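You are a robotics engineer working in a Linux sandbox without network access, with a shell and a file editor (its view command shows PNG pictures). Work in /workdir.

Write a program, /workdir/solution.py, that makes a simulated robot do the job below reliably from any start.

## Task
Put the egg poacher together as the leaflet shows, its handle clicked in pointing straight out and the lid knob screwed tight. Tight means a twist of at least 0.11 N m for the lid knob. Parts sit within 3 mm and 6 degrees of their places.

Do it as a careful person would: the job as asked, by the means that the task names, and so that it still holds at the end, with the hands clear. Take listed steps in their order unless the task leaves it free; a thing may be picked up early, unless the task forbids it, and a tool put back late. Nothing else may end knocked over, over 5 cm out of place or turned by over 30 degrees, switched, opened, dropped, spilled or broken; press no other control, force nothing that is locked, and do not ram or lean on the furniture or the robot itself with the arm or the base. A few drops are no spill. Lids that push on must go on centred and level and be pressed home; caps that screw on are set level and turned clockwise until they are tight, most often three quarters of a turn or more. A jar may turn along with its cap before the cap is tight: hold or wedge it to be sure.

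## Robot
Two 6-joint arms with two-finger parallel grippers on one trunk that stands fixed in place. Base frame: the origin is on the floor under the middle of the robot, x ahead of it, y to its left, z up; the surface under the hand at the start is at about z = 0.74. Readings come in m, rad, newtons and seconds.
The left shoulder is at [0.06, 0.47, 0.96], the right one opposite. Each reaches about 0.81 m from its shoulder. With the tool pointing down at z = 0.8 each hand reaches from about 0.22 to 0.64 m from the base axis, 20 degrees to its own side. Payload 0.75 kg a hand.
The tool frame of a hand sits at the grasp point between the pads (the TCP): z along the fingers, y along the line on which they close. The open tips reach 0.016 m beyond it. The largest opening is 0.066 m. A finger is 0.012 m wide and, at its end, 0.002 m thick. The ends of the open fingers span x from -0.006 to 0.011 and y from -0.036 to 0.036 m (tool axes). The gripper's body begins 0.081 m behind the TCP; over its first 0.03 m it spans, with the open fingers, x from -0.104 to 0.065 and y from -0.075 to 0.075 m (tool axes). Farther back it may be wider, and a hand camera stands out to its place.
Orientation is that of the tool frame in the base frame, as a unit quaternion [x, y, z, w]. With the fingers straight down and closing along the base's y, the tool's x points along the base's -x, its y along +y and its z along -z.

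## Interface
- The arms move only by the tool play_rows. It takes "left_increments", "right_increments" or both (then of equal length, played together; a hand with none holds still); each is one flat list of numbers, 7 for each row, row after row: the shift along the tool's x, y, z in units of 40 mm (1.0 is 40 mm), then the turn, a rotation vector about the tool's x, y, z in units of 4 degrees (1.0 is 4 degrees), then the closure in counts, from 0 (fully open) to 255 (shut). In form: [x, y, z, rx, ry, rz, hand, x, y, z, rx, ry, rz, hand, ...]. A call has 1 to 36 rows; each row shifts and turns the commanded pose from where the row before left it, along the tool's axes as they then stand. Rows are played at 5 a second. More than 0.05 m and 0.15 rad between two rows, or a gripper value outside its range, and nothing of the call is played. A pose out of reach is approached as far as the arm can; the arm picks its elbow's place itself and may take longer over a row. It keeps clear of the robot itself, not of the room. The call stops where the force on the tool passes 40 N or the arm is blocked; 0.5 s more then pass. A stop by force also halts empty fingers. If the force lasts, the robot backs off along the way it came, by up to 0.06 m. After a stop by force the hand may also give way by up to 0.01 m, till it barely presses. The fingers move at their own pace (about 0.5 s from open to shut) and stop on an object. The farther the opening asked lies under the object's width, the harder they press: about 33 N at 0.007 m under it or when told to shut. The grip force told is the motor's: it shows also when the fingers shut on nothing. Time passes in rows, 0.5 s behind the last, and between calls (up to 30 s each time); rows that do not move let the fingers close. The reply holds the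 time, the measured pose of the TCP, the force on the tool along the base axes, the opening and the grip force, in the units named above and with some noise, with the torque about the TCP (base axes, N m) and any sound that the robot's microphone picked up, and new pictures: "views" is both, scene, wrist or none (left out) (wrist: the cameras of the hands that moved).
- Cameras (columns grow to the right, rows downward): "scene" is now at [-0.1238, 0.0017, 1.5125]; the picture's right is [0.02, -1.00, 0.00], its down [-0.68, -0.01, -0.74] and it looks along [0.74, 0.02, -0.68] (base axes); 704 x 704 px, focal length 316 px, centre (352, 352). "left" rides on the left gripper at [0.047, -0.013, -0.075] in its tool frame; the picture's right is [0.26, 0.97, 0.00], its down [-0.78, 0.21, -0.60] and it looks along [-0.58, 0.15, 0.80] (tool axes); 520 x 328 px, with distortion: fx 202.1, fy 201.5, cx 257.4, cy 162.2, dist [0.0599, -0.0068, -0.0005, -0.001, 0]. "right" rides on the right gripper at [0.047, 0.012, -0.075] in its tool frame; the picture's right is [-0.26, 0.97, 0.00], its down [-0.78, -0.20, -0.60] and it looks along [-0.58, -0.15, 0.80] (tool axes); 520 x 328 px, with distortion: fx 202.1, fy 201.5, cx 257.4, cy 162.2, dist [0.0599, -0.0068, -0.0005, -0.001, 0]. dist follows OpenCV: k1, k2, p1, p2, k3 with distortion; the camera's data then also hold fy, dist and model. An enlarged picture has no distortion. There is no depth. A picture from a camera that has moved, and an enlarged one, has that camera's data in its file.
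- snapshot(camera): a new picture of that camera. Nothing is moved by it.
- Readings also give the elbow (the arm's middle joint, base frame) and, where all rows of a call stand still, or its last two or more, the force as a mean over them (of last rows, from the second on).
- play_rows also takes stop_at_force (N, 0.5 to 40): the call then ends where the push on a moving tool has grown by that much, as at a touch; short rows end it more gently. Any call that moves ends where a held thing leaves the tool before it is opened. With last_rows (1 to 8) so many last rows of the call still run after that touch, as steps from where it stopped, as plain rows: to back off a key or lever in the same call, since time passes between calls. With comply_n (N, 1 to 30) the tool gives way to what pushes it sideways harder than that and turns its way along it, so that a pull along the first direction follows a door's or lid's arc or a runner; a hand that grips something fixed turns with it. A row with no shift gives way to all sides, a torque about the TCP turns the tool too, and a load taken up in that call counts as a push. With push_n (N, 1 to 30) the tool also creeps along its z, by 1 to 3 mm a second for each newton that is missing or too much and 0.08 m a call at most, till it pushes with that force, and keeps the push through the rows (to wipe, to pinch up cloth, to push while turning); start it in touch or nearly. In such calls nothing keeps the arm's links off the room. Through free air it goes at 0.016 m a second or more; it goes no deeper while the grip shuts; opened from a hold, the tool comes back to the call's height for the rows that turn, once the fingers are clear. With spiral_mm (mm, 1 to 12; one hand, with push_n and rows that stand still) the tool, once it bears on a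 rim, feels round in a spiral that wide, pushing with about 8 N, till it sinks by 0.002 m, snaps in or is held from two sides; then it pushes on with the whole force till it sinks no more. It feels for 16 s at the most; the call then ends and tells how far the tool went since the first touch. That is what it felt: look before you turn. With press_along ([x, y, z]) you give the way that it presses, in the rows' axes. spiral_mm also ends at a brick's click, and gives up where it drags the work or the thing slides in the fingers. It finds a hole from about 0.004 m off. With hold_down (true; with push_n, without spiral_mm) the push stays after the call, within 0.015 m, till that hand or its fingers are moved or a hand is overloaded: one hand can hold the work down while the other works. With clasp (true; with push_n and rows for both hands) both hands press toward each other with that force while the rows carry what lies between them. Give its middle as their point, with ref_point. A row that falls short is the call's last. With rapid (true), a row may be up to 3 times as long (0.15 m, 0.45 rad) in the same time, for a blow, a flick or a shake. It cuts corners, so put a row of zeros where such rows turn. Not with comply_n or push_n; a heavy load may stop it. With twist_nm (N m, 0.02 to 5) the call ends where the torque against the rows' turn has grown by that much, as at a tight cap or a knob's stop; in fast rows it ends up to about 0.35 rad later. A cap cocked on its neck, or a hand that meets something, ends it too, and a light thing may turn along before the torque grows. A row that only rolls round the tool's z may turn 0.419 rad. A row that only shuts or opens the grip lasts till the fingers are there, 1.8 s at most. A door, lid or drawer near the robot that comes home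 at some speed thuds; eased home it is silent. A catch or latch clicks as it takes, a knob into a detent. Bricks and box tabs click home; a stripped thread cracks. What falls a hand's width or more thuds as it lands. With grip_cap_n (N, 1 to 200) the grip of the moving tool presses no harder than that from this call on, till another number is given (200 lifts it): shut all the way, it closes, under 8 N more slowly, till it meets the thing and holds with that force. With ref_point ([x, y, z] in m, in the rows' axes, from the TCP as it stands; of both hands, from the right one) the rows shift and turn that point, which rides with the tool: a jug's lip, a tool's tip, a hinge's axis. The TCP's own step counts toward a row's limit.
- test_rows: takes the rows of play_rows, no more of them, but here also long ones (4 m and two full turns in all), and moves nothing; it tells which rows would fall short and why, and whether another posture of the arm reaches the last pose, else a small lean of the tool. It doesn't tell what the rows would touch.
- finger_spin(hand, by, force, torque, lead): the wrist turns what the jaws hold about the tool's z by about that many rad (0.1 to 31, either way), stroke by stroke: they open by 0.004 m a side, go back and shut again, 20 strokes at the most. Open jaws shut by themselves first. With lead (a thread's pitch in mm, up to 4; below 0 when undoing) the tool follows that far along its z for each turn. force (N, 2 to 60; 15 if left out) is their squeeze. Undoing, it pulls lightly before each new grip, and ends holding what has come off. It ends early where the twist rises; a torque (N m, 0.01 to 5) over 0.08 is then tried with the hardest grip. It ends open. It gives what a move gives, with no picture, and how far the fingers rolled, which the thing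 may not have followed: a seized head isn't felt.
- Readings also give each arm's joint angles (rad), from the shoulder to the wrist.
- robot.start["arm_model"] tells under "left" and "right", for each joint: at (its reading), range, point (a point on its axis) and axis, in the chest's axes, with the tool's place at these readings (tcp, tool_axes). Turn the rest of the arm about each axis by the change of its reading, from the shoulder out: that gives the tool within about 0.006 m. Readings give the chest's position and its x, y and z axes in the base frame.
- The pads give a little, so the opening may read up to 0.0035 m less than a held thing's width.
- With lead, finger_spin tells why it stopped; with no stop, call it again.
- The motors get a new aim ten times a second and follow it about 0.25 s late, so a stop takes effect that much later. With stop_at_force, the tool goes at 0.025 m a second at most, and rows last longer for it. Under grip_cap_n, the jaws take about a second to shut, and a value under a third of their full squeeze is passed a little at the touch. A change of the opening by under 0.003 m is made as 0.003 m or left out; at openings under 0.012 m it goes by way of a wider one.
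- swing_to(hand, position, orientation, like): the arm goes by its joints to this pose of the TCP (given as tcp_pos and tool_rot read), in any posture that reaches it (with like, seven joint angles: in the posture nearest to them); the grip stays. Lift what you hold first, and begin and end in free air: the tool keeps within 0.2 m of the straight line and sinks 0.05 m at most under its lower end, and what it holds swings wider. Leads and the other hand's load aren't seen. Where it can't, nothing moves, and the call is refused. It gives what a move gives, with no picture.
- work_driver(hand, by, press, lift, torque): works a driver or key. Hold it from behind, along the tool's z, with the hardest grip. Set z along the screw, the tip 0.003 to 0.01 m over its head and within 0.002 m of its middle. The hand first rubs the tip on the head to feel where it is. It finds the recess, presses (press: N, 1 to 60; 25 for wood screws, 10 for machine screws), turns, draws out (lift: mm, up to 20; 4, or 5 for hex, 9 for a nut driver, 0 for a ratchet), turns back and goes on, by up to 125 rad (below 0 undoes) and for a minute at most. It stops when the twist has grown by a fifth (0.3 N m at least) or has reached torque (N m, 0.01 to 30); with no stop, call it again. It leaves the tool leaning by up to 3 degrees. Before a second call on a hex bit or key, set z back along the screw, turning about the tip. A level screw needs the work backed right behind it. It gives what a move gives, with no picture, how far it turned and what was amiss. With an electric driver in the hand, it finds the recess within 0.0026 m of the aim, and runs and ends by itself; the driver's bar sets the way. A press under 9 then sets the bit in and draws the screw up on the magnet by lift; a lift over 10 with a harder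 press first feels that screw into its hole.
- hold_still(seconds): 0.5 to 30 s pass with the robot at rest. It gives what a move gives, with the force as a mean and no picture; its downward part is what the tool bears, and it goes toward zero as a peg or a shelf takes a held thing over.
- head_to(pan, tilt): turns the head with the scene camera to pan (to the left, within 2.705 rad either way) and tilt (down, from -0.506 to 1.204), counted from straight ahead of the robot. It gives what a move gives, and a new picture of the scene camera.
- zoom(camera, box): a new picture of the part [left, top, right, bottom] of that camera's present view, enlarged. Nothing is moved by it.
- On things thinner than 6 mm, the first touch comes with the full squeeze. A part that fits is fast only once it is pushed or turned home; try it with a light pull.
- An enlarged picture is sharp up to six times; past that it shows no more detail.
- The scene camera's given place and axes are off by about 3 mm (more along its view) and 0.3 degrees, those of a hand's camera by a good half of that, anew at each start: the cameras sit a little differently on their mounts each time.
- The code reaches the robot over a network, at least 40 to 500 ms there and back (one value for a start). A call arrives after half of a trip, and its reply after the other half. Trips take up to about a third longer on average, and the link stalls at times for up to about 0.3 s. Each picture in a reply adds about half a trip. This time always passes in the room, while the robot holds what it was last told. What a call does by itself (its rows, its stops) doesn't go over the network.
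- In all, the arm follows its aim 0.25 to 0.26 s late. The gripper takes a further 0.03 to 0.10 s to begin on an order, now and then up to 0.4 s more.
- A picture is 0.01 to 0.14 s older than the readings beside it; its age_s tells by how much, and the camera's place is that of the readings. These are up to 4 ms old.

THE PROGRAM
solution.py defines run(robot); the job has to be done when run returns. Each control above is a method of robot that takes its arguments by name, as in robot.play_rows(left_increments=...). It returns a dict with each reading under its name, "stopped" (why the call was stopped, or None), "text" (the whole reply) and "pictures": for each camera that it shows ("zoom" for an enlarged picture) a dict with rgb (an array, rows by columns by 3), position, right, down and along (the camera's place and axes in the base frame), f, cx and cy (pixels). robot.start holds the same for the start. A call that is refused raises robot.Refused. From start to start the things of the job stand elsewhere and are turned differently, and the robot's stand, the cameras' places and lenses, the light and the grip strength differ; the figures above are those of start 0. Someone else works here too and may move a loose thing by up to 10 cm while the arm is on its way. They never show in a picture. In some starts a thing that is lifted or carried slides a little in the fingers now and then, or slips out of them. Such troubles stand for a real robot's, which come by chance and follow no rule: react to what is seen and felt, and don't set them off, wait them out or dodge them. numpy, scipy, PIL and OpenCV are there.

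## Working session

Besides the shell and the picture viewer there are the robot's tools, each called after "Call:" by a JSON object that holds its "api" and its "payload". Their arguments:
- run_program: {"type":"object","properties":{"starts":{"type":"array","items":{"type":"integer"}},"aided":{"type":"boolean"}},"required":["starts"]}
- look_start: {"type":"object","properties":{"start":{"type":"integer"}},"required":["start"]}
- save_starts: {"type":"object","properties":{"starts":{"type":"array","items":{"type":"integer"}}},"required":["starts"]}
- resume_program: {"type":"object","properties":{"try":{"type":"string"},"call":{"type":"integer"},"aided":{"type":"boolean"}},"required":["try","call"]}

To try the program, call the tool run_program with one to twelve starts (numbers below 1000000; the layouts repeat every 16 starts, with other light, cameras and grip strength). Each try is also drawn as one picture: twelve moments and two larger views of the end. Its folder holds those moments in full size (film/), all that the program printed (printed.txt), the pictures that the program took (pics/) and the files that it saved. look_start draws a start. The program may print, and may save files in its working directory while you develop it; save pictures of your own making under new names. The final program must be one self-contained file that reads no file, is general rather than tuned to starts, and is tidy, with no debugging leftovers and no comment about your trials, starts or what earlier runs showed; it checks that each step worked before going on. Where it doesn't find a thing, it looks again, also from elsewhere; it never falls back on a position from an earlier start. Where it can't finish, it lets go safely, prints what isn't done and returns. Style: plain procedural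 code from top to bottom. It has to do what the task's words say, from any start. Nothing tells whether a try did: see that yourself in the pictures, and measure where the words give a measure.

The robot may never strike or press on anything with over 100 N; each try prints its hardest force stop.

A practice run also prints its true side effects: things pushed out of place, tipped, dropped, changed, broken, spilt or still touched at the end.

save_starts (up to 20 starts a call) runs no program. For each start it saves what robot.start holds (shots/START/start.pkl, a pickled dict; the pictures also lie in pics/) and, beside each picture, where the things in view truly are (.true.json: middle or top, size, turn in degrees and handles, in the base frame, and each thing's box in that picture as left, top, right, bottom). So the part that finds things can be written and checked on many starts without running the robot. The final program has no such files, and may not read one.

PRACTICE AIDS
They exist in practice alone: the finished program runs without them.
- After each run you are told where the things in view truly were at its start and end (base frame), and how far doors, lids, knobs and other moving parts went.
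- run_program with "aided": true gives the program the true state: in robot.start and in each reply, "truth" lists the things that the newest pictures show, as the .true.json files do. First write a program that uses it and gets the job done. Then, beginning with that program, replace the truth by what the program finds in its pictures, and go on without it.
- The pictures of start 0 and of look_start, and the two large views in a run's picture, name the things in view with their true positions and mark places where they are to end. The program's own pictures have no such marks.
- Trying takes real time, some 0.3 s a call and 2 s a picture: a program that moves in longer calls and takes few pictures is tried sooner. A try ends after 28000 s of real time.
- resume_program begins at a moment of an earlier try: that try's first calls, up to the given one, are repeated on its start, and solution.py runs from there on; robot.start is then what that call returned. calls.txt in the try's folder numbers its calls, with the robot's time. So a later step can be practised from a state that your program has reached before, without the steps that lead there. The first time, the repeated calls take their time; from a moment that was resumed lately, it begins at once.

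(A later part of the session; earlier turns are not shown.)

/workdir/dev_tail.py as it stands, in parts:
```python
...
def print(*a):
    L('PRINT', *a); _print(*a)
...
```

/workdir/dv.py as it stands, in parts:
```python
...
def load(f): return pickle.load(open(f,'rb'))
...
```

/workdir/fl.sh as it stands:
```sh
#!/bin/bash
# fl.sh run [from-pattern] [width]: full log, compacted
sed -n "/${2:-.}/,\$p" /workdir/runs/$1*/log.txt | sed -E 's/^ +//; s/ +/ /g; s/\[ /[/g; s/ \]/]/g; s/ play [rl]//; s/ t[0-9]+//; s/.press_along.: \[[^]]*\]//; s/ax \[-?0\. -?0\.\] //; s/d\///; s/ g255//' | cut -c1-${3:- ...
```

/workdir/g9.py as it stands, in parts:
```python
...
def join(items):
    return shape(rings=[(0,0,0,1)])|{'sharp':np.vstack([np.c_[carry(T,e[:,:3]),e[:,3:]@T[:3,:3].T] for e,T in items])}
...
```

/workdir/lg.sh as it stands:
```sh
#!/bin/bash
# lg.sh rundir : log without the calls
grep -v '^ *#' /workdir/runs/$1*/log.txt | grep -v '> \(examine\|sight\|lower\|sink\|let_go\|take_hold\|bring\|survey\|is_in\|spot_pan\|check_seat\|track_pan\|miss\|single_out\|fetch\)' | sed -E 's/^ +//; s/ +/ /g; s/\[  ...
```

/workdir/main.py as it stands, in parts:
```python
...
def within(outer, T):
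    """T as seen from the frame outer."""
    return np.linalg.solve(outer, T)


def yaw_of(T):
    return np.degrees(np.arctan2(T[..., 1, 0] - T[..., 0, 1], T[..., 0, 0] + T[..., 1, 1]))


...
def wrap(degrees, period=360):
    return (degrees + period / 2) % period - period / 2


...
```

Call:
{"api": "run_program", "payload": {"starts": [16,17,18,19,20,21,22,23,24,25,26,27]}}

```text
start 16: the program ran to its end; ended at 1274 s after 738 calls; force stops 0; side effects: none; picture: runs/026_start16/film.png
truly, at the start (base frame, m): poacher insert middle [0.562, 0.318, 0.766], turned -122.0 degrees; poaching cup middle [0.426, 0.056, 0.774], turned 170.0 degrees; poaching cup middle [0.325, 0.166, 0.762], turned 41.0 degrees; poaching cup middle [0.33, -0.002, 0.762], turned 60.0 degrees; poaching cup middle [0.403, -0.134, 0.774], turned -114.0 degrees; glass poacher lid middle [0.683, -0.492, 0.782], turned -144.0 degrees; lid knob middle [0.373, -0.246, 0.757], turned -115.0 degrees; pan handle middle [0.425, -0.388, 0.775], turned -90.0 degrees; poacher pan middle [0.59, -0.088, 0.781], turned -90.0 degrees; beech pastry board middle [0.55, -0.12, 0.756], turned -90.0 degrees
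truly, at the end (base frame, m): poacher insert middle [0.492, -0.199, 0.808], turned -179.0 degrees; poaching cup middle [0.454, -0.164, 0.795], turned 137.0 degrees; poaching cup middle [0.529, -0.162, 0.795], turned 47.0 degrees; poaching cup middle [0.455, -0.237, 0.795], turned -134.0 degrees; poaching cup middle [0.529, -0.236, 0.795], turned -43.0 degrees; glass poacher lid middle [0.493, -0.199, 0.836], turned -129.0 degrees; lid knob middle [0.493, -0.199, 0.872], turned 116.0 degrees; pan handle middle [0.495, -0.383, 0.791], turned -89.0 degrees; pepper pot middle [0.305, -0.805, 0.773], turned -90.0 degrees; salt pot middle [0.305, -0.885, 0.773], turned -90.0 degrees
Mishap: the cup 1 is not where it was
The egg poacher is put together.

start 17: the program ran to its end; ended at 1118 s after 714 calls; force stops 0; side effects: none; picture: runs/026_start17/film.png
truly, at the start (base frame, m): poacher insert middle [0.677, 0.305, 0.766], turned -167.0 degrees; poaching cup middle [0.354, 0.308, 0.762], turned -5.0 degrees; poaching cup middle [0.33, 0.213, 0.762], turned 139.0 degrees; poaching cup middle [0.34, 0.013, 0.762], turned 58.0 degrees; poaching cup middle [0.413, -0.203, 0.774], turned -12.0 degrees; glass poacher lid middle [0.602, -0.476, 0.785], turned 57.0 degrees; lid knob middle [0.335, -0.083, 0.754], turned -163.0 degrees; pan handle middle [0.425, -0.338, 0.775], turned -90.0 degrees; beech pastry board middle [0.55, -0.07, 0.756], turned -90.0 degrees; poacher pan middle [0.59, -0.038, 0.781], turned -90.0 degrees
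truly, at the end (base frame, m): poacher insert middle [0.485, -0.129, 0.808], turned -173.0 degrees; poaching cup middle [0.517, -0.089, 0.795], turned 52.0 degrees; poaching cup middle [0.453, -0.17, 0.795], turned -127.0 degrees; poaching cup middle [0.444, -0.098, 0.795], turned 143.0 degrees; poaching cup middle [0.527, -0.161, 0.795], turned -38.0 degrees; glass poacher lid middle [0.485, -0.129, 0.836], turned 60.0 degrees; lid knob middle [0.485, -0.129, 0.872], turned 95.0 degrees; pan handle middle [0.501, -0.312, 0.791], turned -87.0 degrees; pepper pot middle [0.305, -0.755, 0.773], turned -90.0 degrees; salt pot middle [0.305, -0.835, 0.773], turned -90.0 degrees
The egg poacher is put together.

start 18: the program ran to its end; ended at 1515 s after 911 calls; force stops 0; side effects: none; picture: runs/026_start18/film.png
truly, at the start (base frame, m): poacher insert middle [0.655, 0.273, 0.766], turned -10.0 degrees; poaching cup middle [0.339, 0.29, 0.762], turned 103.0 degrees; poaching cup middle [0.458, 0.333, 0.766], turned -52.0 degrees; poaching cup middle [0.328, -0.163, 0.762], turned 82.0 degrees; poaching cup middle [0.353, 0.033, 0.762], turned -143.0 degrees; glass poacher lid middle [0.6, -0.44, 0.785], turned -90.0 degrees; lid knob middle [0.505, -0.247, 0.766], turned 117.0 degrees; pan handle middle [0.425, -0.388, 0.775], turned -90.0 degrees; beech pastry board middle [0.55, -0.12, 0.756], turned -90.0 degrees; poacher pan middle [0.59, -0.088, 0.781], turned -90.0 degrees
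truly, at the end (base frame, m): poacher insert middle [0.462, -0.144, 0.808], turned 9.0 degrees; poaching cup middle [0.503, -0.174, 0.795], turned -36.0 degrees; poaching cup middle [0.492, -0.101, 0.795], turned 53.0 degrees; poaching cup middle [0.419, -0.113, 0.795], turned 145.0 degrees; poaching cup middle [0.431, -0.186, 0.795], turned -124.0 degrees; glass poacher lid middle [0.462, -0.144, 0.836], turned -87.0 degrees; lid knob middle [0.462, -0.144, 0.872], turned 105.0 degrees; pan handle middle [0.478, -0.328, 0.791], turned -84.0 degrees; pepper pot middle [0.305, -0.805, 0.773], turned -90.0 degrees; salt pot middle [0.305, -0.885, 0.773], turned -90.0 degrees
The egg poacher is put together.

start 19: the program ran to its end; ended at 1169 s after 716 calls; force stops 0; side effects: none; picture: runs/026_start19/film.png
truly, at the start (base frame, m): poacher insert middle [0.656, 0.236, 0.766], turned 177.0 degrees; poaching cup middle [0.478, 0.309, 0.774], turned -173.0 degrees; poaching cup middle [0.449, 0.209, 0.774], turned -21.0 degrees; poaching cup middle [0.327, 0.18, 0.762], turned 150.0 degrees; poaching cup middle [0.341, -0.3, 0.762], turned -136.0 degrees; glass poacher lid middle [0.687, -0.49, 0.782], turned -62.0 degrees; lid knob middle [0.352, -0.067, 0.754], turned -166.0 degrees; pan handle middle [0.425, -0.388, 0.775], turned -90.0 degrees; beech pastry board middle [0.55, -0.12, 0.756], turned -90.0 degrees; poacher pan middle [0.59, -0.088, 0.781], turned -90.0 degrees
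truly, at the end (base frame, m): poacher insert middle [0.479, -0.164, 0.808], turned 171.0 degrees; poaching cup middle [0.521, -0.133, 0.795], turned 37.0 degrees; poaching cup middle [0.509, -0.206, 0.795], turned -51.0 degrees; poaching cup middle [0.448, -0.123, 0.795], turned 128.0 degrees; poaching cup middle [0.437, -0.196, 0.795], turned -146.0 degrees; glass poacher lid middle [0.478, -0.163, 0.836], turned -29.0 degrees; lid knob middle [0.478, -0.163, 0.872], turned 161.0 degrees; pan handle middle [0.455, -0.346, 0.791], turned -95.0 degrees; pepper pot middle [0.305, -0.805, 0.773], turned -90.0 degrees; salt pot middle [0.305, -0.885, 0.773], turned -90.0 degrees
Mishap: the insert is not where it was
The egg poacher is put together.

start 20: the program ran to its end; ended at 962 s after 634 calls; force stops 0; side effects: none; picture: runs/026_start20/film.png
truly, at the start (base frame, m): poacher insert middle [0.574, 0.191, 0.766], turned 68.0 degrees; poaching cup middle [0.372, 0.206, 0.767], turned 167.0 degrees; poaching cup middle [0.344, 0.004, 0.762], turned -96.0 degrees; poaching cup middle [0.432, -0.078, 0.774], turned 87.0 degrees; poaching cup middle [0.328, -0.223, 0.762], turned 96.0 degrees; glass poacher lid middle [0.667, -0.557, 0.782], turned 85.0 degrees; lid knob middle [0.337, -0.392, 0.754], turned -31.0 degrees; pan handle middle [0.425, -0.438, 0.775], turned -90.0 degrees; beech pastry board middle [0.55, -0.17, 0.756], turned -90.0 degrees; poacher pan middle [0.59, -0.138, 0.781], turned -90.0 degrees
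truly, at the end (base frame, m): poacher insert middle [0.502, -0.26, 0.808], turned 95.0 degrees; poaching cup middle [0.468, -0.3, 0.795], turned -130.0 degrees; poaching cup middle [0.541, -0.293, 0.795], turned -40.0 degrees; poaching cup middle [0.462, -0.227, 0.795], turned 141.0 degrees; poaching cup middle [0.536, -0.219, 0.795], turned 52.0 degrees; glass poacher lid middle [0.503, -0.259, 0.836], turned 95.0 degrees; lid knob middle [0.503, -0.259, 0.872], turned -92.0 degrees; pan handle middle [0.518, -0.443, 0.791], turned -85.0 degrees; pepper pot middle [0.305, -0.855, 0.773], turned -90.0 degrees
The egg poacher is put together.

start 21: the program ran to its end; ended at 1024 s after 695 calls; force stops 0; side effects: none; picture: runs/026_start21/film.png
truly, at the start (base frame, m): poacher insert middle [0.639, 0.143, 0.766], turned 92.0 degrees; poaching cup middle [0.383, -0.138, 0.762], turned -28.0 degrees; poaching cup middle [0.388, 0.191, 0.762], turned -85.0 degrees; poaching cup middle [0.411, 0.034, 0.762], turned 149.0 degrees; poaching cup middle [0.411, -0.26, 0.762], turned -6.0 degrees; glass poacher lid middle [0.687, -0.604, 0.784], turned 112.0 degrees; lid knob middle [0.419, -0.418, 0.754], turned -102.0 degrees; pan handle middle [0.475, -0.488, 0.775], turned -90.0 degrees; beech pastry board middle [0.6, -0.22, 0.756], turned -90.0 degrees; poacher pan middle [0.64, -0.188, 0.781], turned -90.0 degrees
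truly, at the end (base frame, m): poacher insert middle [0.502, -0.261, 0.808], turned 90.0 degrees; poaching cup middle [0.54, -0.297, 0.795], turned -45.0 degrees; poaching cup middle [0.54, -0.224, 0.795], turned 45.0 degrees; poaching cup middle [0.466, -0.224, 0.795], turned 137.0 degrees; poaching cup middle [0.466, -0.297, 0.795], turned -135.0 degrees; glass poacher lid middle [0.501, -0.263, 0.836], turned 118.0 degrees; lid knob middle [0.501, -0.263, 0.872], turned -93.0 degrees; pan handle middle [0.501, -0.447, 0.791], turned -90.0 degrees; pepper pot middle [0.355, -0.905, 0.773], turned -90.0 degrees
The egg poacher is put together.

start 22: the program ran to its end; ended at 1154 s after 717 calls; force stops 0; side effects: none; picture: runs/026_start22/film.png
truly, at the start (base frame, m): poacher insert middle [0.648, 0.272, 0.766], turned 81.0 degrees; poaching cup middle [0.454, 0.36, 0.774], turned -48.0 degrees; poaching cup middle [0.37, 0.204, 0.767], turned 99.0 degrees; poaching cup middle [0.431, -0.176, 0.774], turned -36.0 degrees; poaching cup middle [0.354, -0.058, 0.762], turned -60.0 degrees; glass poacher lid middle [0.644, -0.475, 0.783], turned -117.0 degrees; lid knob middle [0.364, -0.27, 0.754], turned -167.0 degrees; pan handle middle [0.425, -0.338, 0.775], turned -90.0 degrees; poacher pan middle [0.59, -0.038, 0.781], turned -90.0 degrees; beech pastry board middle [0.55, -0.07, 0.756], turned -90.0 degrees
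truly, at the end (base frame, m): poacher insert middle [0.482, -0.134, 0.808], turned 93.0 degrees; poaching cup middle [0.444, -0.1, 0.795], turned 139.0 degrees; poaching cup middle [0.518, -0.096, 0.795], turned 50.0 degrees; poaching cup middle [0.521, -0.17, 0.795], turned -41.0 degrees; poaching cup middle [0.448, -0.173, 0.795], turned -135.0 degrees; glass poacher lid middle [0.481, -0.134, 0.836], turned -111.0 degrees; lid knob middle [0.481, -0.134, 0.872], turned -14.0 degrees; pan handle middle [0.497, -0.317, 0.791], turned -86.0 degrees; pepper pot middle [0.305, -0.755, 0.773], turned -90.0 degrees; salt pot middle [0.305, -0.835, 0.773], turned -90.0 degrees
Mishap: the cup 2 does not show in the right hand
The egg poacher is put together.

start 23: the program ran to its end; ended at 1143 s after 734 calls; force stops 0; side effects: none; picture: runs/026_start23/film.png
truly, at the start (base frame, m): poacher insert middle [0.586, 0.298, 0.766], turned 97.0 degrees; poaching cup middle [0.396, 0.339, 0.774], turned -175.0 degrees; poaching cup middle [0.432, 0.217, 0.774], turned -180.0 degrees; poaching cup middle [0.343, 0.161, 0.762], turned 88.0 degrees; poaching cup middle [0.418, -0.003, 0.774], turned 94.0 degrees; glass poacher lid middle [0.591, -0.427, 0.785], turned -107.0 degrees; lid knob middle [0.362, -0.153, 0.754], turned 22.0 degrees; pan handle middle [0.425, -0.338, 0.775], turned -90.0 degrees; beech pastry board middle [0.55, -0.07, 0.756], turned -90.0 degrees; poacher pan middle [0.59, -0.038, 0.781], turned -90.0 degrees
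truly, at the end (base frame, m): poacher insert middle [0.452, -0.11, 0.808], turned 91.0 degrees; poaching cup middle [0.49, -0.145, 0.795], turned -45.0 degrees; poaching cup middle [0.416, -0.146, 0.795], turned -134.0 degrees; poaching cup middle [0.489, -0.072, 0.795], turned 48.0 degrees; poaching cup middle [0.415, -0.073, 0.795], turned 137.0 degrees; glass poacher lid middle [0.452, -0.111, 0.836], turned -104.0 degrees; lid knob middle [0.452, -0.111, 0.872], turned 39.0 degrees; pan handle middle [0.462, -0.295, 0.791], turned -87.0 degrees; pepper pot middle [0.305, -0.755, 0.773], turned -90.0 degrees; salt pot middle [0.305, -0.835, 0.773], turned -90.0 degrees
Mishap: the cup 4 is not where it was
The egg poacher is put together.

start 24: the program ran to its end; ended at 1073 s after 725 calls; force stops 0; side effects: none; picture: runs/026_start24/film.png
truly, at the start (base frame, m): poacher insert middle [0.625, 0.286, 0.766], turned -105.0 degrees; poaching cup middle [0.451, 0.131, 0.774], turned 111.0 degrees; poaching cup middle [0.346, 0.359, 0.762], turned -158.0 degrees; poaching cup middle [0.328, 0.1, 0.762], turned 156.0 degrees; poaching cup middle [0.398, -0.079, 0.774], turned -119.0 degrees; glass poacher lid middle [0.613, -0.434, 0.785], turned 108.0 degrees; lid knob middle [0.34, -0.324, 0.754], turned -88.0 degrees; pan handle middle [0.425, -0.338, 0.775], turned -90.0 degrees; poacher pan middle [0.59, -0.038, 0.781], turned -90.0 degrees; beech pastry board middle [0.55, -0.07, 0.756], turned -90.0 degrees
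truly, at the end (base frame, m): poacher insert middle [0.458, -0.094, 0.808], turned -78.0 degrees; poaching cup middle [0.501, -0.123, 0.795], turned -33.0 degrees; poaching cup middle [0.486, -0.051, 0.795], turned 57.0 degrees; poaching cup middle [0.414, -0.066, 0.795], turned 146.0 degrees; poaching cup middle [0.429, -0.138, 0.795], turned -125.0 degrees; glass poacher lid middle [0.458, -0.094, 0.836], turned 114.0 degrees; lid knob middle [0.458, -0.094, 0.872], turned -74.0 degrees; pan handle middle [0.478, -0.276, 0.791], turned -84.0 degrees; pepper pot middle [0.305, -0.755, 0.773], turned -90.0 degrees; salt pot middle [0.305, -0.835, 0.773], turned -90.0 degrees
The egg poacher is put together.

start 25: the program ran to its end; ended at 999 s after 635 calls; force stops 0; side effects: none; picture: runs/026_start25/film.png
truly, at the start (base frame, m): poacher insert middle [0.615, 0.231, 0.766], turned -98.0 degrees; poaching cup middle [0.432, 0.215, 0.774], turned 0.0 degrees; poaching cup middle [0.35, 0.184, 0.762], turned -95.0 degrees; poaching cup middle [0.329, 0.027, 0.762], turned -71.0 degrees; poaching cup middle [0.37, -0.136, 0.767], turned -123.0 degrees; glass poacher lid middle [0.567, -0.479, 0.785], turned -7.0 degrees; lid knob middle [0.342, -0.307, 0.754], turned -106.0 degrees; pan handle middle [0.425, -0.438, 0.775], turned -90.0 degrees; poacher pan middle [0.59, -0.138, 0.781], turned -90.0 degrees; beech pastry board middle [0.55, -0.17, 0.756], turned -90.0 degrees
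truly, at the end (base frame, m): poacher insert middle [0.449, -0.14, 0.808], turned -93.0 degrees; poaching cup middle [0.411, -0.174, 0.795], turned -137.0 degrees; poaching cup middle [0.487, -0.104, 0.795], turned 41.0 degrees; poaching cup middle [0.484, -0.178, 0.795], turned -47.0 degrees; poaching cup middle [0.413, -0.101, 0.795], turned 132.0 degrees; glass poacher lid middle [0.45, -0.141, 0.836], turned 6.0 degrees; lid knob middle [0.45, -0.141, 0.872], turned -141.0 degrees; pan handle middle [0.444, -0.325, 0.791], turned -91.0 degrees; pepper pot middle [0.305, -0.855, 0.773], turned -90.0 degrees
The egg poacher is put together.

start 26: the program ran to its end; ended at 1244 s after 815 calls; force stops 0; side effects: none; picture: runs/026_start26/film.png
truly, at the start (base frame, m): poacher insert middle [0.637, 0.258, 0.766], turned -92.0 degrees; poaching cup middle [0.342, 0.28, 0.762], turned 90.0 degrees; poaching cup middle [0.346, -0.018, 0.762], turned -5.0 degrees; poaching cup middle [0.428, 0.176, 0.774], turned -145.0 degrees; poaching cup middle [0.432, -0.029, 0.774], turned 180.0 degrees; glass poacher lid middle [0.696, -0.466, 0.784], turned -95.0 degrees; lid knob middle [0.419, -0.137, 0.766], turned 98.0 degrees; pan handle middle [0.425, -0.388, 0.775], turned -90.0 degrees; poacher pan middle [0.59, -0.088, 0.781], turned -90.0 degrees; beech pastry board middle [0.55, -0.12, 0.756], turned -90.0 degrees
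truly, at the end (base frame, m): poacher insert middle [0.506, -0.206, 0.808], turned -97.0 degrees; poaching cup middle [0.548, -0.174, 0.795], turned 39.0 degrees; poaching cup middle [0.538, -0.247, 0.795], turned -53.0 degrees; poaching cup middle [0.465, -0.238, 0.795], turned -141.0 degrees; poaching cup middle [0.475, -0.164, 0.795], turned 128.0 degrees; glass poacher lid middle [0.506, -0.207, 0.836], turned -83.0 degrees; lid knob middle [0.506, -0.207, 0.872], turned 72.0 degrees; pan handle middle [0.506, -0.391, 0.791], turned -89.0 degrees; pepper pot middle [0.305, -0.805, 0.773], turned -90.0 degrees; salt pot middle [0.305, -0.885, 0.773], turned -90.0 degrees
Mishap: the right hand was stopped: stopped in row 9 (right hand): the held thing left the tool; the commanded pose is now the measured one
The egg poacher is put together.

start 27: the program ran to its end; ended at 1071 s after 721 calls; force stops 0; side effects: none; picture: runs/026_start27/film.png
truly, at the start (base frame, m): poacher insert middle [0.629, 0.301, 0.766], turned 12.0 degrees; poaching cup middle [0.337, 0.099, 0.762], turned -47.0 degrees; poaching cup middle [0.372, 0.243, 0.767], turned -66.0 degrees; poaching cup middle [0.43, -0.087, 0.774], turned -148.0 degrees; poaching cup middle [0.336, -0.1, 0.762], turned -13.0 degrees; glass poacher lid middle [0.642, -0.448, 0.784], turned 135.0 degrees; lid knob middle [0.342, -0.254, 0.754], turned -112.0 degrees; pan handle middle [0.425, -0.338, 0.775], turned -90.0 degrees; beech pastry board middle [0.55, -0.07, 0.756], turned -90.0 degrees; poacher pan middle [0.59, -0.038, 0.781], turned -90.0 degrees
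truly, at the end (base frame, m): poacher insert middle [0.465, -0.133, 0.808], turned 7.0 degrees; poaching cup middle [0.433, -0.175, 0.795], turned -127.0 degrees; poaching cup middle [0.497, -0.092, 0.795], turned 55.0 degrees; poaching cup middle [0.424, -0.102, 0.795], turned 143.0 degrees; poaching cup middle [0.507, -0.165, 0.795], turned -37.0 degrees; glass poacher lid middle [0.466, -0.132, 0.836], turned 159.0 degrees; lid knob middle [0.466, -0.132, 0.872], turned -150.0 degrees; pan handle middle [0.492, -0.315, 0.791], turned -82.0 degrees; pepper pot middle [0.305, -0.755, 0.773], turned -90.0 degrees; salt pot middle [0.305, -0.835, 0.773], turned -90.0 degrees
Mishap: the insert is not where it was
The egg poacher is put together.
```

```bash
cd /workdir; cat > iy.py <<'EOF'
import sys,glob,pickle
from main import *
for d in sorted(sum([glob.glob(f'runs/{a}*') for a in sys.argv[1:]],[])):
    out=[]
    for f in sorted(glob.glob(d+'/d/*_sits_*.pkl')):
        x=pickle.load(open(f,'rb')); P=x['job']['places']; n=f.split('_')[-1][:-4]
        if 'insert' not in x['job']['seated']: continue
        tag=n[:3]+str(len(x['job']['seated']))
        if out and out[-1].startswith(tag): continue
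        I=x['T'] if n=='insert' else P['insert']
        e=within(P['pan'],I)
        out.append(f"{tag}:p{yaw_of(P['pan']):.1f},{wrap(yaw_of(e),90):+.1f}")
    print(d[5:],' '.join(out))
EOF
python3 iy.py 026 025; python3 kn.py 026 | cut -c1-220
```

```text
025_start0 ins2:p-82.9,+0.6 cup3:p-82.9,+1.2 cup4:p-83.0,+0.7 cup5:p-82.9,+0.7 cup6:p-82.9,-0.0 lid7:p-83.0,-0.0 kno8:p-84.0,-0.0
025_start11 ins2:p-85.5,+1.8 cup3:p-85.4,+2.6 cup4:p-85.5,+0.3 cup5:p-85.4,+0.2 cup6:p-94.5,-0.1 lid7:p-94.4,-0.1 kno8:p-95.9,-0.1
025_start12 ins2:p-83.3,+1.7 cup3:p-83.3,+2.6 cup4:p-83.2,+1.5 cup5:p-83.3,+1.7 cup6:p-84.1,+1.2 lid7:p-84.3,+1.2 kno8:p-84.7,+1.2
025_start13 ins2:p-86.5,+2.0 cup3:p-86.3,+2.6 cup4:p-86.3,+2.2 cup5:p-86.4,+1.6 cup6:p-86.4,+0.3 lid7:p-86.3,+0.3 kno8:p-86.4,+0.3
025_start14 ins2:p-83.3,+0.7 cup3:p-83.3,+1.4 cup4:p-83.1,+1.7 cup5:p-83.1,+1.5 cup6:p-84.2,+1.4 lid7:p-84.1,+1.4 kno8:p-84.3,+1.4
025_start15 ins2:p-89.1,-0.0 cup3:p-89.1,+0.2 cup4:p-89.1,+0.0 cup5:p-89.1,-0.7 cup6:p-89.0,-0.9 lid7:p-89.0,-0.9 kno8:p-89.0,-0.9
025_start2 ins2:p-93.1,-2.5 cup3:p-93.1,-2.0 cup4:p-92.9,-2.3 cup5:p-92.9,-2.5 cup6:p-92.9,-2.4 lid7:p-92.8,-2.4 kno8:p-92.7,-2.4
025_start3 ins2:p-92.1,-0.0 cup3:p-92.0,-0.1 cup4:p-92.0,-0.1 cup5:p-92.0,-0.5 cup6:p-92.0,-0.5 lid7:p-91.8,-0.5 kno8:p-92.2,-0.5
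025_start7 ins2:p-90.5,+1.4 cup3:p-86.3,-1.5 cup4:p-84.8,-3.4 cup5:p-84.7,-3.4 cup6:p-84.7,-3.3 lid7:p-84.6,-3.3 kno8:p-84.8,-3.3
025_start9 ins2:p-92.9,-1.0 cup3:p-92.9,-1.7 cup4:p-91.9,-1.6 cup5:p-91.8,-1.2 cup6:p-92.1,-0.2 lid7:p-91.5,-0.2 kno8:p-91.0,-0.2
026_start16 ins2:p-88.1,+0.7 cup3:p-88.1,+0.2 cup4:p-88.1,+0.5 cup5:p-88.5,+0.1 cup6:p-88.5,+0.2 lid7:p-88.4,+0.2 kno8:p-88.7,+0.2
026_start17 ins2:p-83.0,+1.1 cup3:p-83.0,+1.5 cup4:p-83.0,+2.1 cup5:p-83.0,+2.1 cup6:p-83.0,+1.9 lid7:p-82.9,+1.9 kno8:p-84.0,+1.9
026_start18 ins2:p-81.5,-0.8 cup3:p-81.7,+0.5 cup4:p-80.8,-1.2 cup5:p-81.4,-1.1 cup6:p-81.0,-1.2 lid7:p-85.4,-1.2 kno8:p-84.1,-1.2
026_start19 ins2:p-95.6,-0.7 cup3:p-95.6,-1.4 cup4:p-95.2,-1.5 cup5:p-95.2,-1.1 cup6:p-94.6,-1.6 lid7:p-97.5,-1.6 kno8:p-97.6,-1.6
026_start20 ins2:p-84.8,+0.3 cup3:p-84.8,+0.6 cup4:p-84.8,+0.1 cup5:p-84.8,-0.0 cup6:p-85.0,-0.0 lid7:p-85.4,-0.0 kno8:p-85.1,-0.0
026_start21 ins2:p-88.6,+0.1 cup3:p-88.6,-0.4 cup4:p-88.6,-0.1 cup5:p-89.7,-0.2 cup6:p-89.7,+0.2 lid7:p-89.6,+0.2 kno8:p-89.5,+0.2
026_start22 ins2:p-84.0,-1.0 cup3:p-84.0,-1.8 cup4:p-84.0,-1.9 cup5:p-84.0,-2.6 cup6:p-84.0,-2.2 lid7:p-84.0,-2.2 kno8:p-84.9,-2.2
026_start23 ins2:p-86.1,-3.4 cup3:p-86.1,-3.0 cup4:p-85.9,-2.9 cup5:p-85.9,-3.0 cup6:p-85.9,-3.4 lid7:p-86.1,-3.4 kno8:p-86.3,-3.4
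026_start24 ins2:p-78.5,-0.3 cup3:p-78.4,+1.3 cup4:p-78.3,+0.8 cup5:p-78.3,+0.5 cup6:p-78.3,+0.4 lid7:p-83.2,+0.4 kno8:p-83.2,+0.4
026_start25 ins2:p-91.3,-0.9 cup3:p-91.4,-1.8 cup4:p-91.4,-1.4 cup5:p-91.0,-1.3 cup6:p-91.0,-1.3 lid7:p-91.0,-1.3 kno8:p-91.0,-1.3
026_start26 ins2:p-96.4,-1.8 cup3:p-96.9,-2.0 cup4:p-96.8,-1.5 cup5:p-93.2,-4.9 cup6:p-90.1,-7.7 lid7:p-90.0,-7.7 kno8:p-89.2,-7.7
026_start27 ins2:p-81.0,-0.7 cup3:p-81.0,-0.1 cup4:p-81.1,-0.7 cup5:p-81.2,-0.5 cup6:p-81.1,-0.9 lid7:p-81.1,-0.9 kno8:p-81.2,-0.9
026_start16 piv0.1 piv-0. piv-0.1 piv-0.4 piv0.1 | [2.1 1.7] ax(-2.5 0.) 83 239 240 239 240 240 160* T13* T0* sits 0.63 True [ 0.6 -0.1 0. -1. total 1452 drift [2. 3. 2.] ax(-3.4 -0.2)
026_start17 piv0.6 piv0.2 piv-0. piv0.1 | [-0.6 -0.4] ax(-1.1 -1.) 128 239 239 240 239 239 103* T10* T1* sits 0.79 True [-0. -0.3 0. -0.2 total 1439 drift [3. 4. 5.] ax(-0.5 -0.8)
026_start18 piv0.8 piv0. piv0.6 piv3.9 | [ 1.6 -2.4] ax(0.2 -2.4) 254 240 239 240 239 216* T10* T1* sits 0.75 True [-0.1 0.2 -0. -0. total 1439 drift [-0.  3.  1.] ax(-0.8 -3.1)
026_start19 piv0. piv0.2 piv-0.3 | [ 0.3 -1.4] ax(0. -1.7) 166 239 240 239 240 240 58* T15* T1* sits 0.80 True [ 0.1 -0.1 0. 0.  total 1437 drift [1. 4. 4.] ax(-0.9 -2.3)
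026_start20 piv0.4 piv0.6 | [-1.2 0.9] ax(-0.3 1.) 89 239 240 240 239 239 152* T13* T0* sits 0.62 True [ 0.7 -0.5 0. -0. total 1451 drift [ 1. -1.  1.] ax(-1. 1.2)
026_start21 piv0.6 piv0.5 | [-0.6 -0.8] ax(-0.4 -0.9) 112 239 240 240 240 240 130* T7* T1* sits 0.69 True [ 0.4 -0.1 0. 0.  total 1448 drift [ 1. -1. -1.] ax(-1.5 -1.)
026_start22 piv0.7 piv0.5 piv0.3 | [ 2.1 -1.9] ax(-2.2 -3.7) 86 239 240 240 239 239 147* T13* T3* T1* sits 0.77 True [ 0.4 -0.2 0. 0.  total 1446 drift [3. 3. 5.] ax(-1.8 -3.6)
026_start23 piv0.7 piv0.4 piv-1.2 piv-0.9 piv-0.1 | [-4.5 1.5] ax(2.9 4.6) 126 239 239 239 239 239 96* T10* T7* T1* sits 0.77 True [ 0.1 -0.1 0. -1. total 1436 drift [ 0. -3.  2.] ax(2. 2.7)
026_start24 piv-1.2 piv0.5 piv0.2 piv-0.5 piv0.6 | [-2.7 -1.4] ax(2.1 0.2) 100 239 239 240 240 239 125* T11* T1* sits 0.76 True [ 0.2 -0.3 0. -0. total 1434 drift [ 0. -1.  2.] ax(1.2 -0.5)
026_start25 piv-0.8 piv-0.2 piv0.4 | [-3.1 -2.1] ax(3.7 -0.3) 108 239 240 239 240 240 127* T8* T2* sits 0.73 True [ 0.6 0.1 0. -0.6 total 1442 drift [-2. -3. -3.] ax(3.1 -0.8)
026_start26 piv3.9 piv-0.5 piv-0.8 piv-0.7 piv0.2 | [-4.6 2.8] ax(4. 4.6) 124 240 239 239 239 240 110* T17* T2* sits 0.77 True [ 0.5 -0.1 0. -0. total 1449 drift [-2. -2. -4.] ax(2.1 3.1)
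026_start27 piv-0.8 piv-3.5 piv0.4 | [-1.2 -3.7] ax(3. -2.5) 251 240 240 239 240 229* T8* T2* sits 0.77 True [ 0.1 -0.1 0. 0.  total 1448 drift [ 1.  2. 11.] ax(1.7 -3.5)
```

```bash
cd /workdir; ./fl.sh 026_start24 "> put_on lid" 170 | grep -v "^>\|^single" | sed -n '1,48p' | cut -c1-125; ./lg.sh 026_start24 | grep "^pan" | tail -4
```

```text
#551 n25 d[75.8 489.4 -118.9] g0 -> [412.8 -118.1 952.8] yaw 26.1 ax [2.4 0.4] F[-7.2 -7. -2.9] M[0.16 -0.08 0.] op 65.8 
105_see_pan score 0.68 [457.4 -98.6 751.8] yaw -80.3 moved [-1.3 -11.9 -7.9] [0. 0. -2.1] lean [-0.4 -1.5]
#553 n4 d[-2.9 7. -24.1] g0 -> [410.9 -111.7 930.2] yaw 26.8 ax [1. -0.9] F[2. 1.4 1.3] M[-0.14 0.09 0.03] op 65.8 
106_see_pan score 0.46 [454.1 -100.5 751.6] yaw -83.6 moved [-3.3 -2. -0.2] [0. 0. -3.3] lean [-0.2 -1.5]
#555 n20 d[172.3 -335.2 -55.6] g0 -> [616.1 -422.5 874.5] yaw 14.6 ax [1.1 -1.9] F[-10.9 -0.2 0.3] M[-0.13 0.1 0.01] op 65.8 
107_see_lid score 0.74 [612.4 -435.7 751.] yaw -0.3 moved [-4.9 -8.4 -6.] [0. 0. -0.2] lean [-0.5 -1.7]
#557 n4 d[2.8 -11.9 -25.5] g0 -> [621.6 -431.7 854.8] yaw 14.4 ax [0.1 -2.1] F[1.3 -0.1 2.3] M[0.03 0.2 -0.01] op 65.8 
108_see_lid score 0.81 [612.8 -435.2 751.3] yaw -0.3 moved [0.3 0.5 0.3] [0. 0. -0.] lean [-0.6 -1.6]
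#559 n4 d[0. 0. 0.] g85 -> [620.7 -432. 850.9] yaw 14.4 ax [0.1 -2.1] F[2. 0.1 2.2] M[0.04 0.15 -0.06] op 43.9 
#560 n3 d[-0.8 -1.9 -12.] g85 -> [621.2 -434.2 842.2] yaw 14.6 ax [0.2 -1.5] F[1.8 -1. 2.] M[0.07 0.19 0.01] op 43.9 
#561 n3 d[-2. 0.1 -9.8] g85 -> [619.1 -434.4 830.8] yaw 14.5 ax [0.9 -1.4] F[2.3 -0.4 1.4] M[0.01 0.13 0.02] op 43.9 
#562 n2 d[-0.8 0.3 -6.4] g85 -> [619. -434.5 825.2] yaw 14.4 ax [0.8 -1.4] F[2.2 0.5 2.1] M[-0.04 0.15 0.02] op 43.9 
#563 n2 d[-1.1 0.4 -4.8] g85 -> [617.9 -434.2 820.9] yaw 14.3 ax [0.8 -1.6] F[1.4 0.4 2.6] M[-0.03 0.14 0.01] op 43.9 
#564 n2 d[-0.4 0. -3.5] g85 -> [617. -434.2 816.7] yaw 14.3 ax [0.7 -1.6] F[1.5 -0.4 2.3] M[-0.11 0.17 0.02] op 43.9 
#565 n2 d[0. 0. -2.5] g85 -> [616.9 -434.3 815.] yaw 14.3 ax [0.8 -1.6] F[2.2 0.5 2.3] M[-0.06 0.13 0.01] op 43.9 
#566 n2 d[-0. 0.1 -2.5] g85 -> [616.8 -434.2 811.7] yaw 14.0 ax [0.9 -1.7] F[0.7 0.6 2.7] M[0.03 0.12 -0.03] op 43.9 
#567 n2 d[-0.2 -0. -2.5] g85 -> [617. -434.4 810.] yaw 14.0 ax [0.8 -1.6] F[1.2 -0.2 3.6] M[0.06 0.15 0.02] op 43.9 
short [0.4 -0.2 0.7]
#568 n4 d[0. 0. 0.] -> [616.6 -434.6 808.3] yaw 13.9 ax [0.6 -1.5] F[-2.2 0.7 5.1] M[-0.01 -0.17 -0.07] op 27.4 
#569 n5 d[5.3 0.3 34.8] -> [614.5 -435. 826.3] yaw 14.0 ax [2.8 -1.5] F[-5.8 -0.7 -4.] M[0.06 -0.15 -0.03] op 27.4 
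#570 n6 d[-2.7 0.2 42.] -> [613.6 -435.2 862.2] yaw 14.1 ax [0.9 -1.5] F[16. 0.1 -5.5] M[0.06 0.1 0.01] op 27.4 
109_load_lid score 0.80 grasp changed [-0.9 -0.4 -0.6] [0.2 -0.3 0.]
#572 n20 d[-177.2 328. 58.1] -> [456.4 -101. 940.2] yaw 21.2 ax [-0.1 -0.2] F[-8.7 -8.6 -6.6] M[0.12 -0.1 -0.04] op 27.4 
110_spot_pan score 0.53 0.56 [0.2 -0. -0.]
111_load_lid score 0.74 grasp changed [-0.3 -0. -0.2] [0. -0.3 0.]
#575 n3 d[1.7 2.8 -12.] -> [458.3 -96.5 928.6] yaw 21.3 ax [1. -0.4] F[-9.7 -8.5 -5.2] M[0.01 -0.12 -0.04] op 27.4 
#576 n3 d[-0.2 -1.3 -12.] -> [460.4 -96.8 919.2] yaw 21.5 ax [1.5 -1.1] F[1.5 1.8 -0.7] M[-0.12 0.06 0.01] op 27.4 
#577 n3 d[-2.2 -1.4 -12.] -> [459. -98.3 905.8] yaw 21.5 ax [1.7 -1.] F[2.6 2. 0.6] M[-0.15 0.07 0.] op 27.4 
#578 n3 d[-1.2 -0.2 -10.8] -> [458.2 -98.1 898.5] yaw 21.1 ax [1.7 -1.1] F[1.3 0.8 -1.4] M[-0.17 0.03 0.01] op 27.4 
#579 n3 d[-0.6 -0.5 -8.6] -> [457.6 -98.9 889.4] yaw 21.1 ax [1.7 -1.1] F[1.7 0.9 -1.] M[-0.13 0.1 0.02] op 27.4 
#580 n2 d[-0.2 0.1 -5.9] -> [457.2 -99.1 884.6] yaw 21.0 ax [1.8 -1.1] F[0. 1. -0.6] M[-0.19 0.11 0.01] op 27.4 
#581 n2 d[0.1 0.1 -4.5] -> [457.8 -98.4 879.7] yaw 21.0 ax [1.7 -1.1] F[1. 1.7 -0.5] M[-0.16 0.09 0.02] op 27.4 
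#582 n2 d[-0.4 -0.4 -3.] -> [457.2 -99.1 875.6] yaw 21.0 ax [1.8 -1.1] F[2. 1.3 -0.9] M[-0.17 0.06 0.] op 27.4 
#583 n2 d[-0.1 0. -2.5] -> [456.4 -99.7 871.8] yaw 21.3 ax [2.1 -0.7] F[-4.3 -4.6 -2.] M[0.14 -0.06 -0.01] op 27.4 
#584 n2 d[0.4 0.4 -2.5] -> [456.3 -99.9 869.4] yaw 21.3 ax [2.4 -0.6] F[-2.4 -2.1 -2.6] M[-0.1 0.14 -0.01] op 27.4 
short [-0.8 -0.8 -0.3]
#585 n2 d[-0. -0. -2.5] -> [456. -100. 867.1] yaw 21.3 ax [2.4 -0.5] F[-6.8 -5. -0.9] M[-0.2 0.09 -0.06] op 27.4 
#586 n2 d[0. 0. -2.5] -> [457.4 -99.2 866.9] yaw 21.5 ax [2.1 -0.7] F[-0.2 0.8 3.1] M[-0.46 0.15 -0.05] op 27.4 
#587 n2 d[0. -0. -2.5] -> [457.8 -98.9 866.4] yaw 21.3 ax [1.9 -0.8] F[3.2 3. 7.6] M[-0.82 0.17 -0.08] op 27.4 
112_load_lid score 0.66 grasp changed [0.9 -0.1 0.] [-0.1 1.2 0.]
off seat False [-0.2 -0.3 7.7 -0.5 1.2 0.2]
113_spot_pan score 0.42 0.44 [0.1 -0.1 -0.]
miss [-4.5 -4.5 0.] 
#590 n8 d[5.7 6.1 63.2] -> [460.3 -97.4 906.2] yaw 21.2 ax [2.5 -0.1] F[0. 0.3 -5.9] M[0.16 -0.08 0.02] op 27.4 
#591 n4 d[1.8 3.6 23.7] -> [462.8 -93.1 925.7] yaw 21.2 ax [1.3 -0.7] F[4.5 2.8 -6.] M[0.11 0.03 0.] op 27.4 
114_spot_pan score 0.54 0.57 [0.3 0. -0.]
115_load_lid score 0.74 grasp changed [0.6 -0.1 -0.3] [0.4 0.4 -0.1]
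#594 n3 d[-0.2 -0.7 -12.] -> [463.1 -93.1 918.6] yaw 21.6 ax [0.1 -1.8] F[12.8 11.2 -2.7] M[-0.11 0.08 0.02] op 27.4 
pan [458.8 -86.6 759.6] yaw -78.3 0.60 
pan [458.6 -86.7 759.6] yaw -78.3 0.60 
pan [458.8 -86.8 759.7] yaw -83.2 0.74 
pan [459. -86.4 759.7] yaw -83.2 0.74 
```

```bash
cd /workdir; ./lg.sh 026_start26 140 | grep -v "^single\|exam" | sed -n '/put_on cup/,/put_on lid/p' | awk '/put_on cup/{n++} n>=3' | grep -v "^STATE" | head -70
```

```text
> put_on cup 4
093_see_insert score 0.65 [504.4 -204.8 794.] yaw 84.4 moved [-3.6 -3.5 7.] [0. 0. 2.7] lean [-1.7 3.7]
094_see_insert score 0.60 [504.4 -204.8 794.1] yaw 84.4 moved [-0.1 -0. 0.] [0. 0. 0.] lean [-1.7 3.6]
095_see_cup4 score 0.78 [307.1 0.6 738.4] yaw -147.8 moved [6. -2.7 3.7] [0. 0. 4.7] lean [-1.7 3.6]
096_see_cup4 score 0.79 [306.7 0.1 738.6] yaw -148.5 moved [-0.4 -0.6 0.2] [0. 0. -0.6] lean [-1.8 3.5]
short [0.1 0.5 -0.4]
097_load_cup4 score 0.81 grasp changed [-0.4 0.2 0.2] [-0.1 0.7 0.1]
098_spot_pan score 0.49 0.55 [0. -0. 0.]
099_load_cup4 score 0.84 grasp changed [-0. 0. 6.] [0. 0.1 0.3]
short [0.7 -0.2 -1.]
off seat True [-0.9 1.3 0.2 0.3 0.8 0.8]
pan [508.8 -201.6 744.7] yaw -93.2 0.60 
100_sits_cup2 score 0.86 True [-0.4 -0.2 -0. -0. 0.1 -2.3]
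101_sits_cup3 score 0.87 True [-0. -0.1 -0. 0.1 0.1 -0.8]
102_sits_cup4 score 0.89 True [-0.4 -0.3 -0. -0. 0.3 1.9]
> shift cup 1
103_see_cup1 score 0.90 [338.4 280.1 742.3] yaw 92.1 moved [-3.7 -1.5 8.2] [0. 0. 0.] lean [0. 6.8]
104_see_cup1 score 0.88 [339. 281.8 742.3] yaw 91.5 moved [0.6 1.6 -0.] [0. 0. -0.7] lean [-0. 7.5]
short [0.2 0.1 -0.5]
105_load_cup1 score 0.68 grasp changed [-2.5 0.2 -0.4] [0. -1.8 -0.3]
> set_down left [298. 4. 740.] yaw 60.0 ax [0. 0.]
106_load_cup1 score 0.86 grasp changed [0.1 0. 0.] [0. 0.6 -0.1]
short [-1.2 0.7 -1.1]
pan [508.7 -201.6 744.7] yaw -90.7 0.73 
107_sits_cup2 score 0.88 True [-0.4 -0.3 -0. 0. 0.1 -2.7]
108_sits_cup3 score 0.88 True [-0. -0.1 -0. 0.1 0.1 -0.9]
109_sits_cup4 score 0.88 True [-0.4 -0.3 -0. -0. 0.3 2.4]
> put_on cup 1
111_see_insert score 0.66 [506.3 -206.8 792.7] yaw 84.8 moved [-1.4 -4.9 5.6] [0. 0. 2.9] lean [-1.9 3.7]
112_see_insert score 0.66 [506.6 -206.5 792.4] yaw 84.8 moved [0.3 0.3 -0.3] [0. 0. -0.] lean [-1.9 3.7]
113_see_cup1 score 0.83 [306.3 -2.1 737.5] yaw 61.0 moved [4.4 -4.5 3.2] [0. 0. 0.7] lean [-2. 3.8]
114_see_cup1 score 0.79 [306. -2.5 737.8] yaw 61.2 moved [-0.3 -0.4 0.3] [0. 0. 0.2] lean [-1.9 3.8]
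short [-0.4 -1.6 1.2]
115_load_cup1 score 0.83 grasp changed [-1. 1.1 0.8] [0.1 -0.4 1.4]
116_spot_pan score 0.53 0.72 [-0. -0. 0.]
117_load_cup1 score 0.79 grasp changed [-2.1 -0.8 2.7] [0.2 -3.1 -0.9]
short [-0.5 -0.3 0.6]
off seat True [2.3 0.2 0.5 0.6 0.9 2.8]
pan [508.6 -201.5 744.7] yaw -90.1 0.73 
118_sits_cup2 score 0.87 True [-0.6 -0.4 -0. -0. 0.1 -2.6]
119_sits_cup3 score 0.88 True [-0. -0.1 -0. 0.1 0.1 -0.9]
120_sits_cup4 score 0.90 True [-0.5 -0.2 -0. -0. 0.3 2.5]
121_sits_cup1 score 0.87 True [0.3 0.5 -0. 0. 0.1 0.5]
> put_on lid
```

```bash
cd /workdir; for s in 24 26 18; do ./lg.sh 026_start$s 140 | sed -n '1,/sits_insert/p' | grep "pan\|sits" | tail -22; echo; done
```

```text
022_see_pan score 0.68 [465.1 -96.6 750.9] yaw -87.8 moved [-0.4 0.6 -0.6] [0. 0. 0.1] lean [-0.5 -2.1]
026_spot_pan score 0.67 0.67 [0.1 -0.1 -0.]
single pan 0.65 [-0.9 -0.7 0. -0.2]
pan [460.4 -85.1 759.6] yaw -83.4 0.65 
029_sits_handle score 0.74 True [0.4 -0.4 -0. -0.2 -0.1 -0.4]
single pan 0.65 [-0.6 -0.7 -0. -0.2]
pan [460.5 -85. 759.6] yaw -83.4 0.65 
034_sits_handle score 0.76 True [0.6 -0.4 -0. -0.1 -0.2 -0.5]
single pan 0.64 [-0.6 -0.7 -0. -0.2]
pan [460.5 -85. 759.6] yaw -83.4 0.64 
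040_sits_handle score 0.76 True [0.6 -0.4 -0. -0.2 -0.2 -0.5]
single pan 0.65 [-0.7 -0.7 0. -0.2]
pan [460.4 -85.1 759.6] yaw -83.4 0.65 
046_sits_handle score 0.74 True [0.4 -0.4 -0. -0.1 -0.1 -0.4]
single pan 0.71 [0. -0. 0. 2.]
048_see_pan score 0.71 [463.8 -95.7 753.1] yaw -81.1 moved [3.4 -10.6 -6.5] [0. 0. 2.3] lean [-0.8 -2.7]
single pan 0.68 [0. 0. -0. 2.]
049_see_pan score 0.68 [464.1 -95.5 753.6] yaw -79.0 moved [0.3 0.2 0.5] [0. 0. 2.1] lean [-0.8 -2.8]
053_spot_pan score 0.50 0.67 [0.2 -0.1 -0.]
single pan 0.59 [-0.5 -0.7 0. 0.5]
pan [460.4 -85.1 759.7] yaw -78.5 0.59 
056_sits_insert score 0.88 True [-0.9 0.4 -0. 0.2 -0.1 -0.3]

pan [510. -201.2 744.4] yaw -90.3 0.66 
040_sits_handle score 0.80 True [-0.2 0.4 -0. 0.4 -0.2 0.6]
single pan 0.66 [-0.5 -0.9 -0. -0.3]
pan [510. -201.2 744.4] yaw -90.3 0.66 
046_sits_handle score 0.80 True [-0.2 0.3 -0. 0.3 -0.2 0.6]
single pan 0.67 [-0. 0.1 -0. -2.1]
048_see_pan score 0.69 [506.3 -205.1 748.9] yaw -90.9 moved [-3.8 -3.9 4.5] [0. 0. -0.6] lean [-1.7 3.4]
single pan 0.71 [-0. -0. 0. 2.7]
049_see_pan score 0.70 [506.3 -205. 748.8] yaw -88.7 moved [0. 0. -0.1] [0. 0. 2.2] lean [-1.7 3.3]
single pan 0.61 [-0.5 -0.9 -0. -0.2]
pan [510.1 -201.2 744.4] yaw -90.3 0.61 
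054_sits_handle score 0.80 True [-0.3 0.3 -0. 0.3 -0.1 0.6]
single pan 0.71 [-0. -0. -0. -2.]
056_see_pan score 0.71 [504.4 -205. 747.4] yaw -92.4 moved [-5.6 -3.8 3.] [0. 0. -2.1] lean [-1.4 3.5]
single pan 0.70 [-0. 0. 0. -2.]
057_see_pan score 0.70 [504.3 -204.8 747.2] yaw -94.3 moved [-0.1 0.3 -0.2] [0. 0. -2.] lean [-1.4 3.4]
061_spot_pan score 0.53 0.68 [-0.1 0.1 0.]
063_spot_pan score 0.52 0.69 [-0. 0. 0.]
065_spot_pan score 0.52 0.67 [-0. 0. 0.]
single pan 0.61 [-0.3 -0.8 0.1 1.7]
pan [509.5 -201.4 744.5] yaw -96.4 0.61 
068_sits_insert score 0.88 True [-1.2 0.3 0. 0. 0.1 -1.7]

033_exam_pan score 0.62 [479.1 -136.8 753.8] yaw -87.5 0.62
038_exam_pan score 0.62 [479.4 -136.9 753.5] yaw -87.5 0.62
040_see_pan score 0.67 [471.1 -134.6 754.] yaw -86.9 moved [-8.3 2.3 0.5] [0. 0. 0.5] lean [1.1 -2.2]
041_see_pan score 0.71 [472.1 -134.7 753.1] yaw -87.0 moved [1. -0.1 -0.9] [0. 0. -0.] lean [1.1 -2.4]
045_spot_pan score 0.63 0.63 [0. 0. 0.]
single pan 0.62 [-0.4 -0.4 0. -0.3]
pan [477.7 -136.5 753.5] yaw -85.9 0.62 
047_sits_handle score 0.78 True [0.5 0.3 -0. 0.9 -0.9 0.7]
single pan 0.63 [-0.5 -0.4 -0. -0.3]
pan [477.8 -136.5 753.5] yaw -85.9 0.63 
052_sits_handle score 0.78 True [0.3 0.2 -0. 0.9 -0.4 0.7]
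single pan 0.63 [-0.4 -0.5 0. -0.3]
pan [477.8 -136.5 753.5] yaw -85.9 0.63 
058_sits_handle score 0.78 True [0.2 0.3 -0. 1. -0.4 0.8]
single pan 0.73 [0. -0. -0. 2.]
060_see_pan score 0.73 [478.4 -137.1 755.1] yaw -84.0 moved [0.6 -0.6 1.6] [0. 0. 1.9] lean [1.5 -2.2]
single pan 0.71 [-0.1 -0.2 0. 2.]
061_see_pan score 0.70 [478.8 -137.4 755.7] yaw -82.0 moved [0.4 -0.3 0.6] [0. 0. 2.] lean [1.4 -2.2]
065_spot_pan score 0.54 0.68 [-0.3 0. -0.]
single pan 0.62 [-0.4 -0.2 0. 0.3]
pan [477.4 -136.7 753.5] yaw -81.5 0.62 
068_sits_insert score 0.86 True [-0.9 -0.4 -0. -0.3 -0. -0.8]
```

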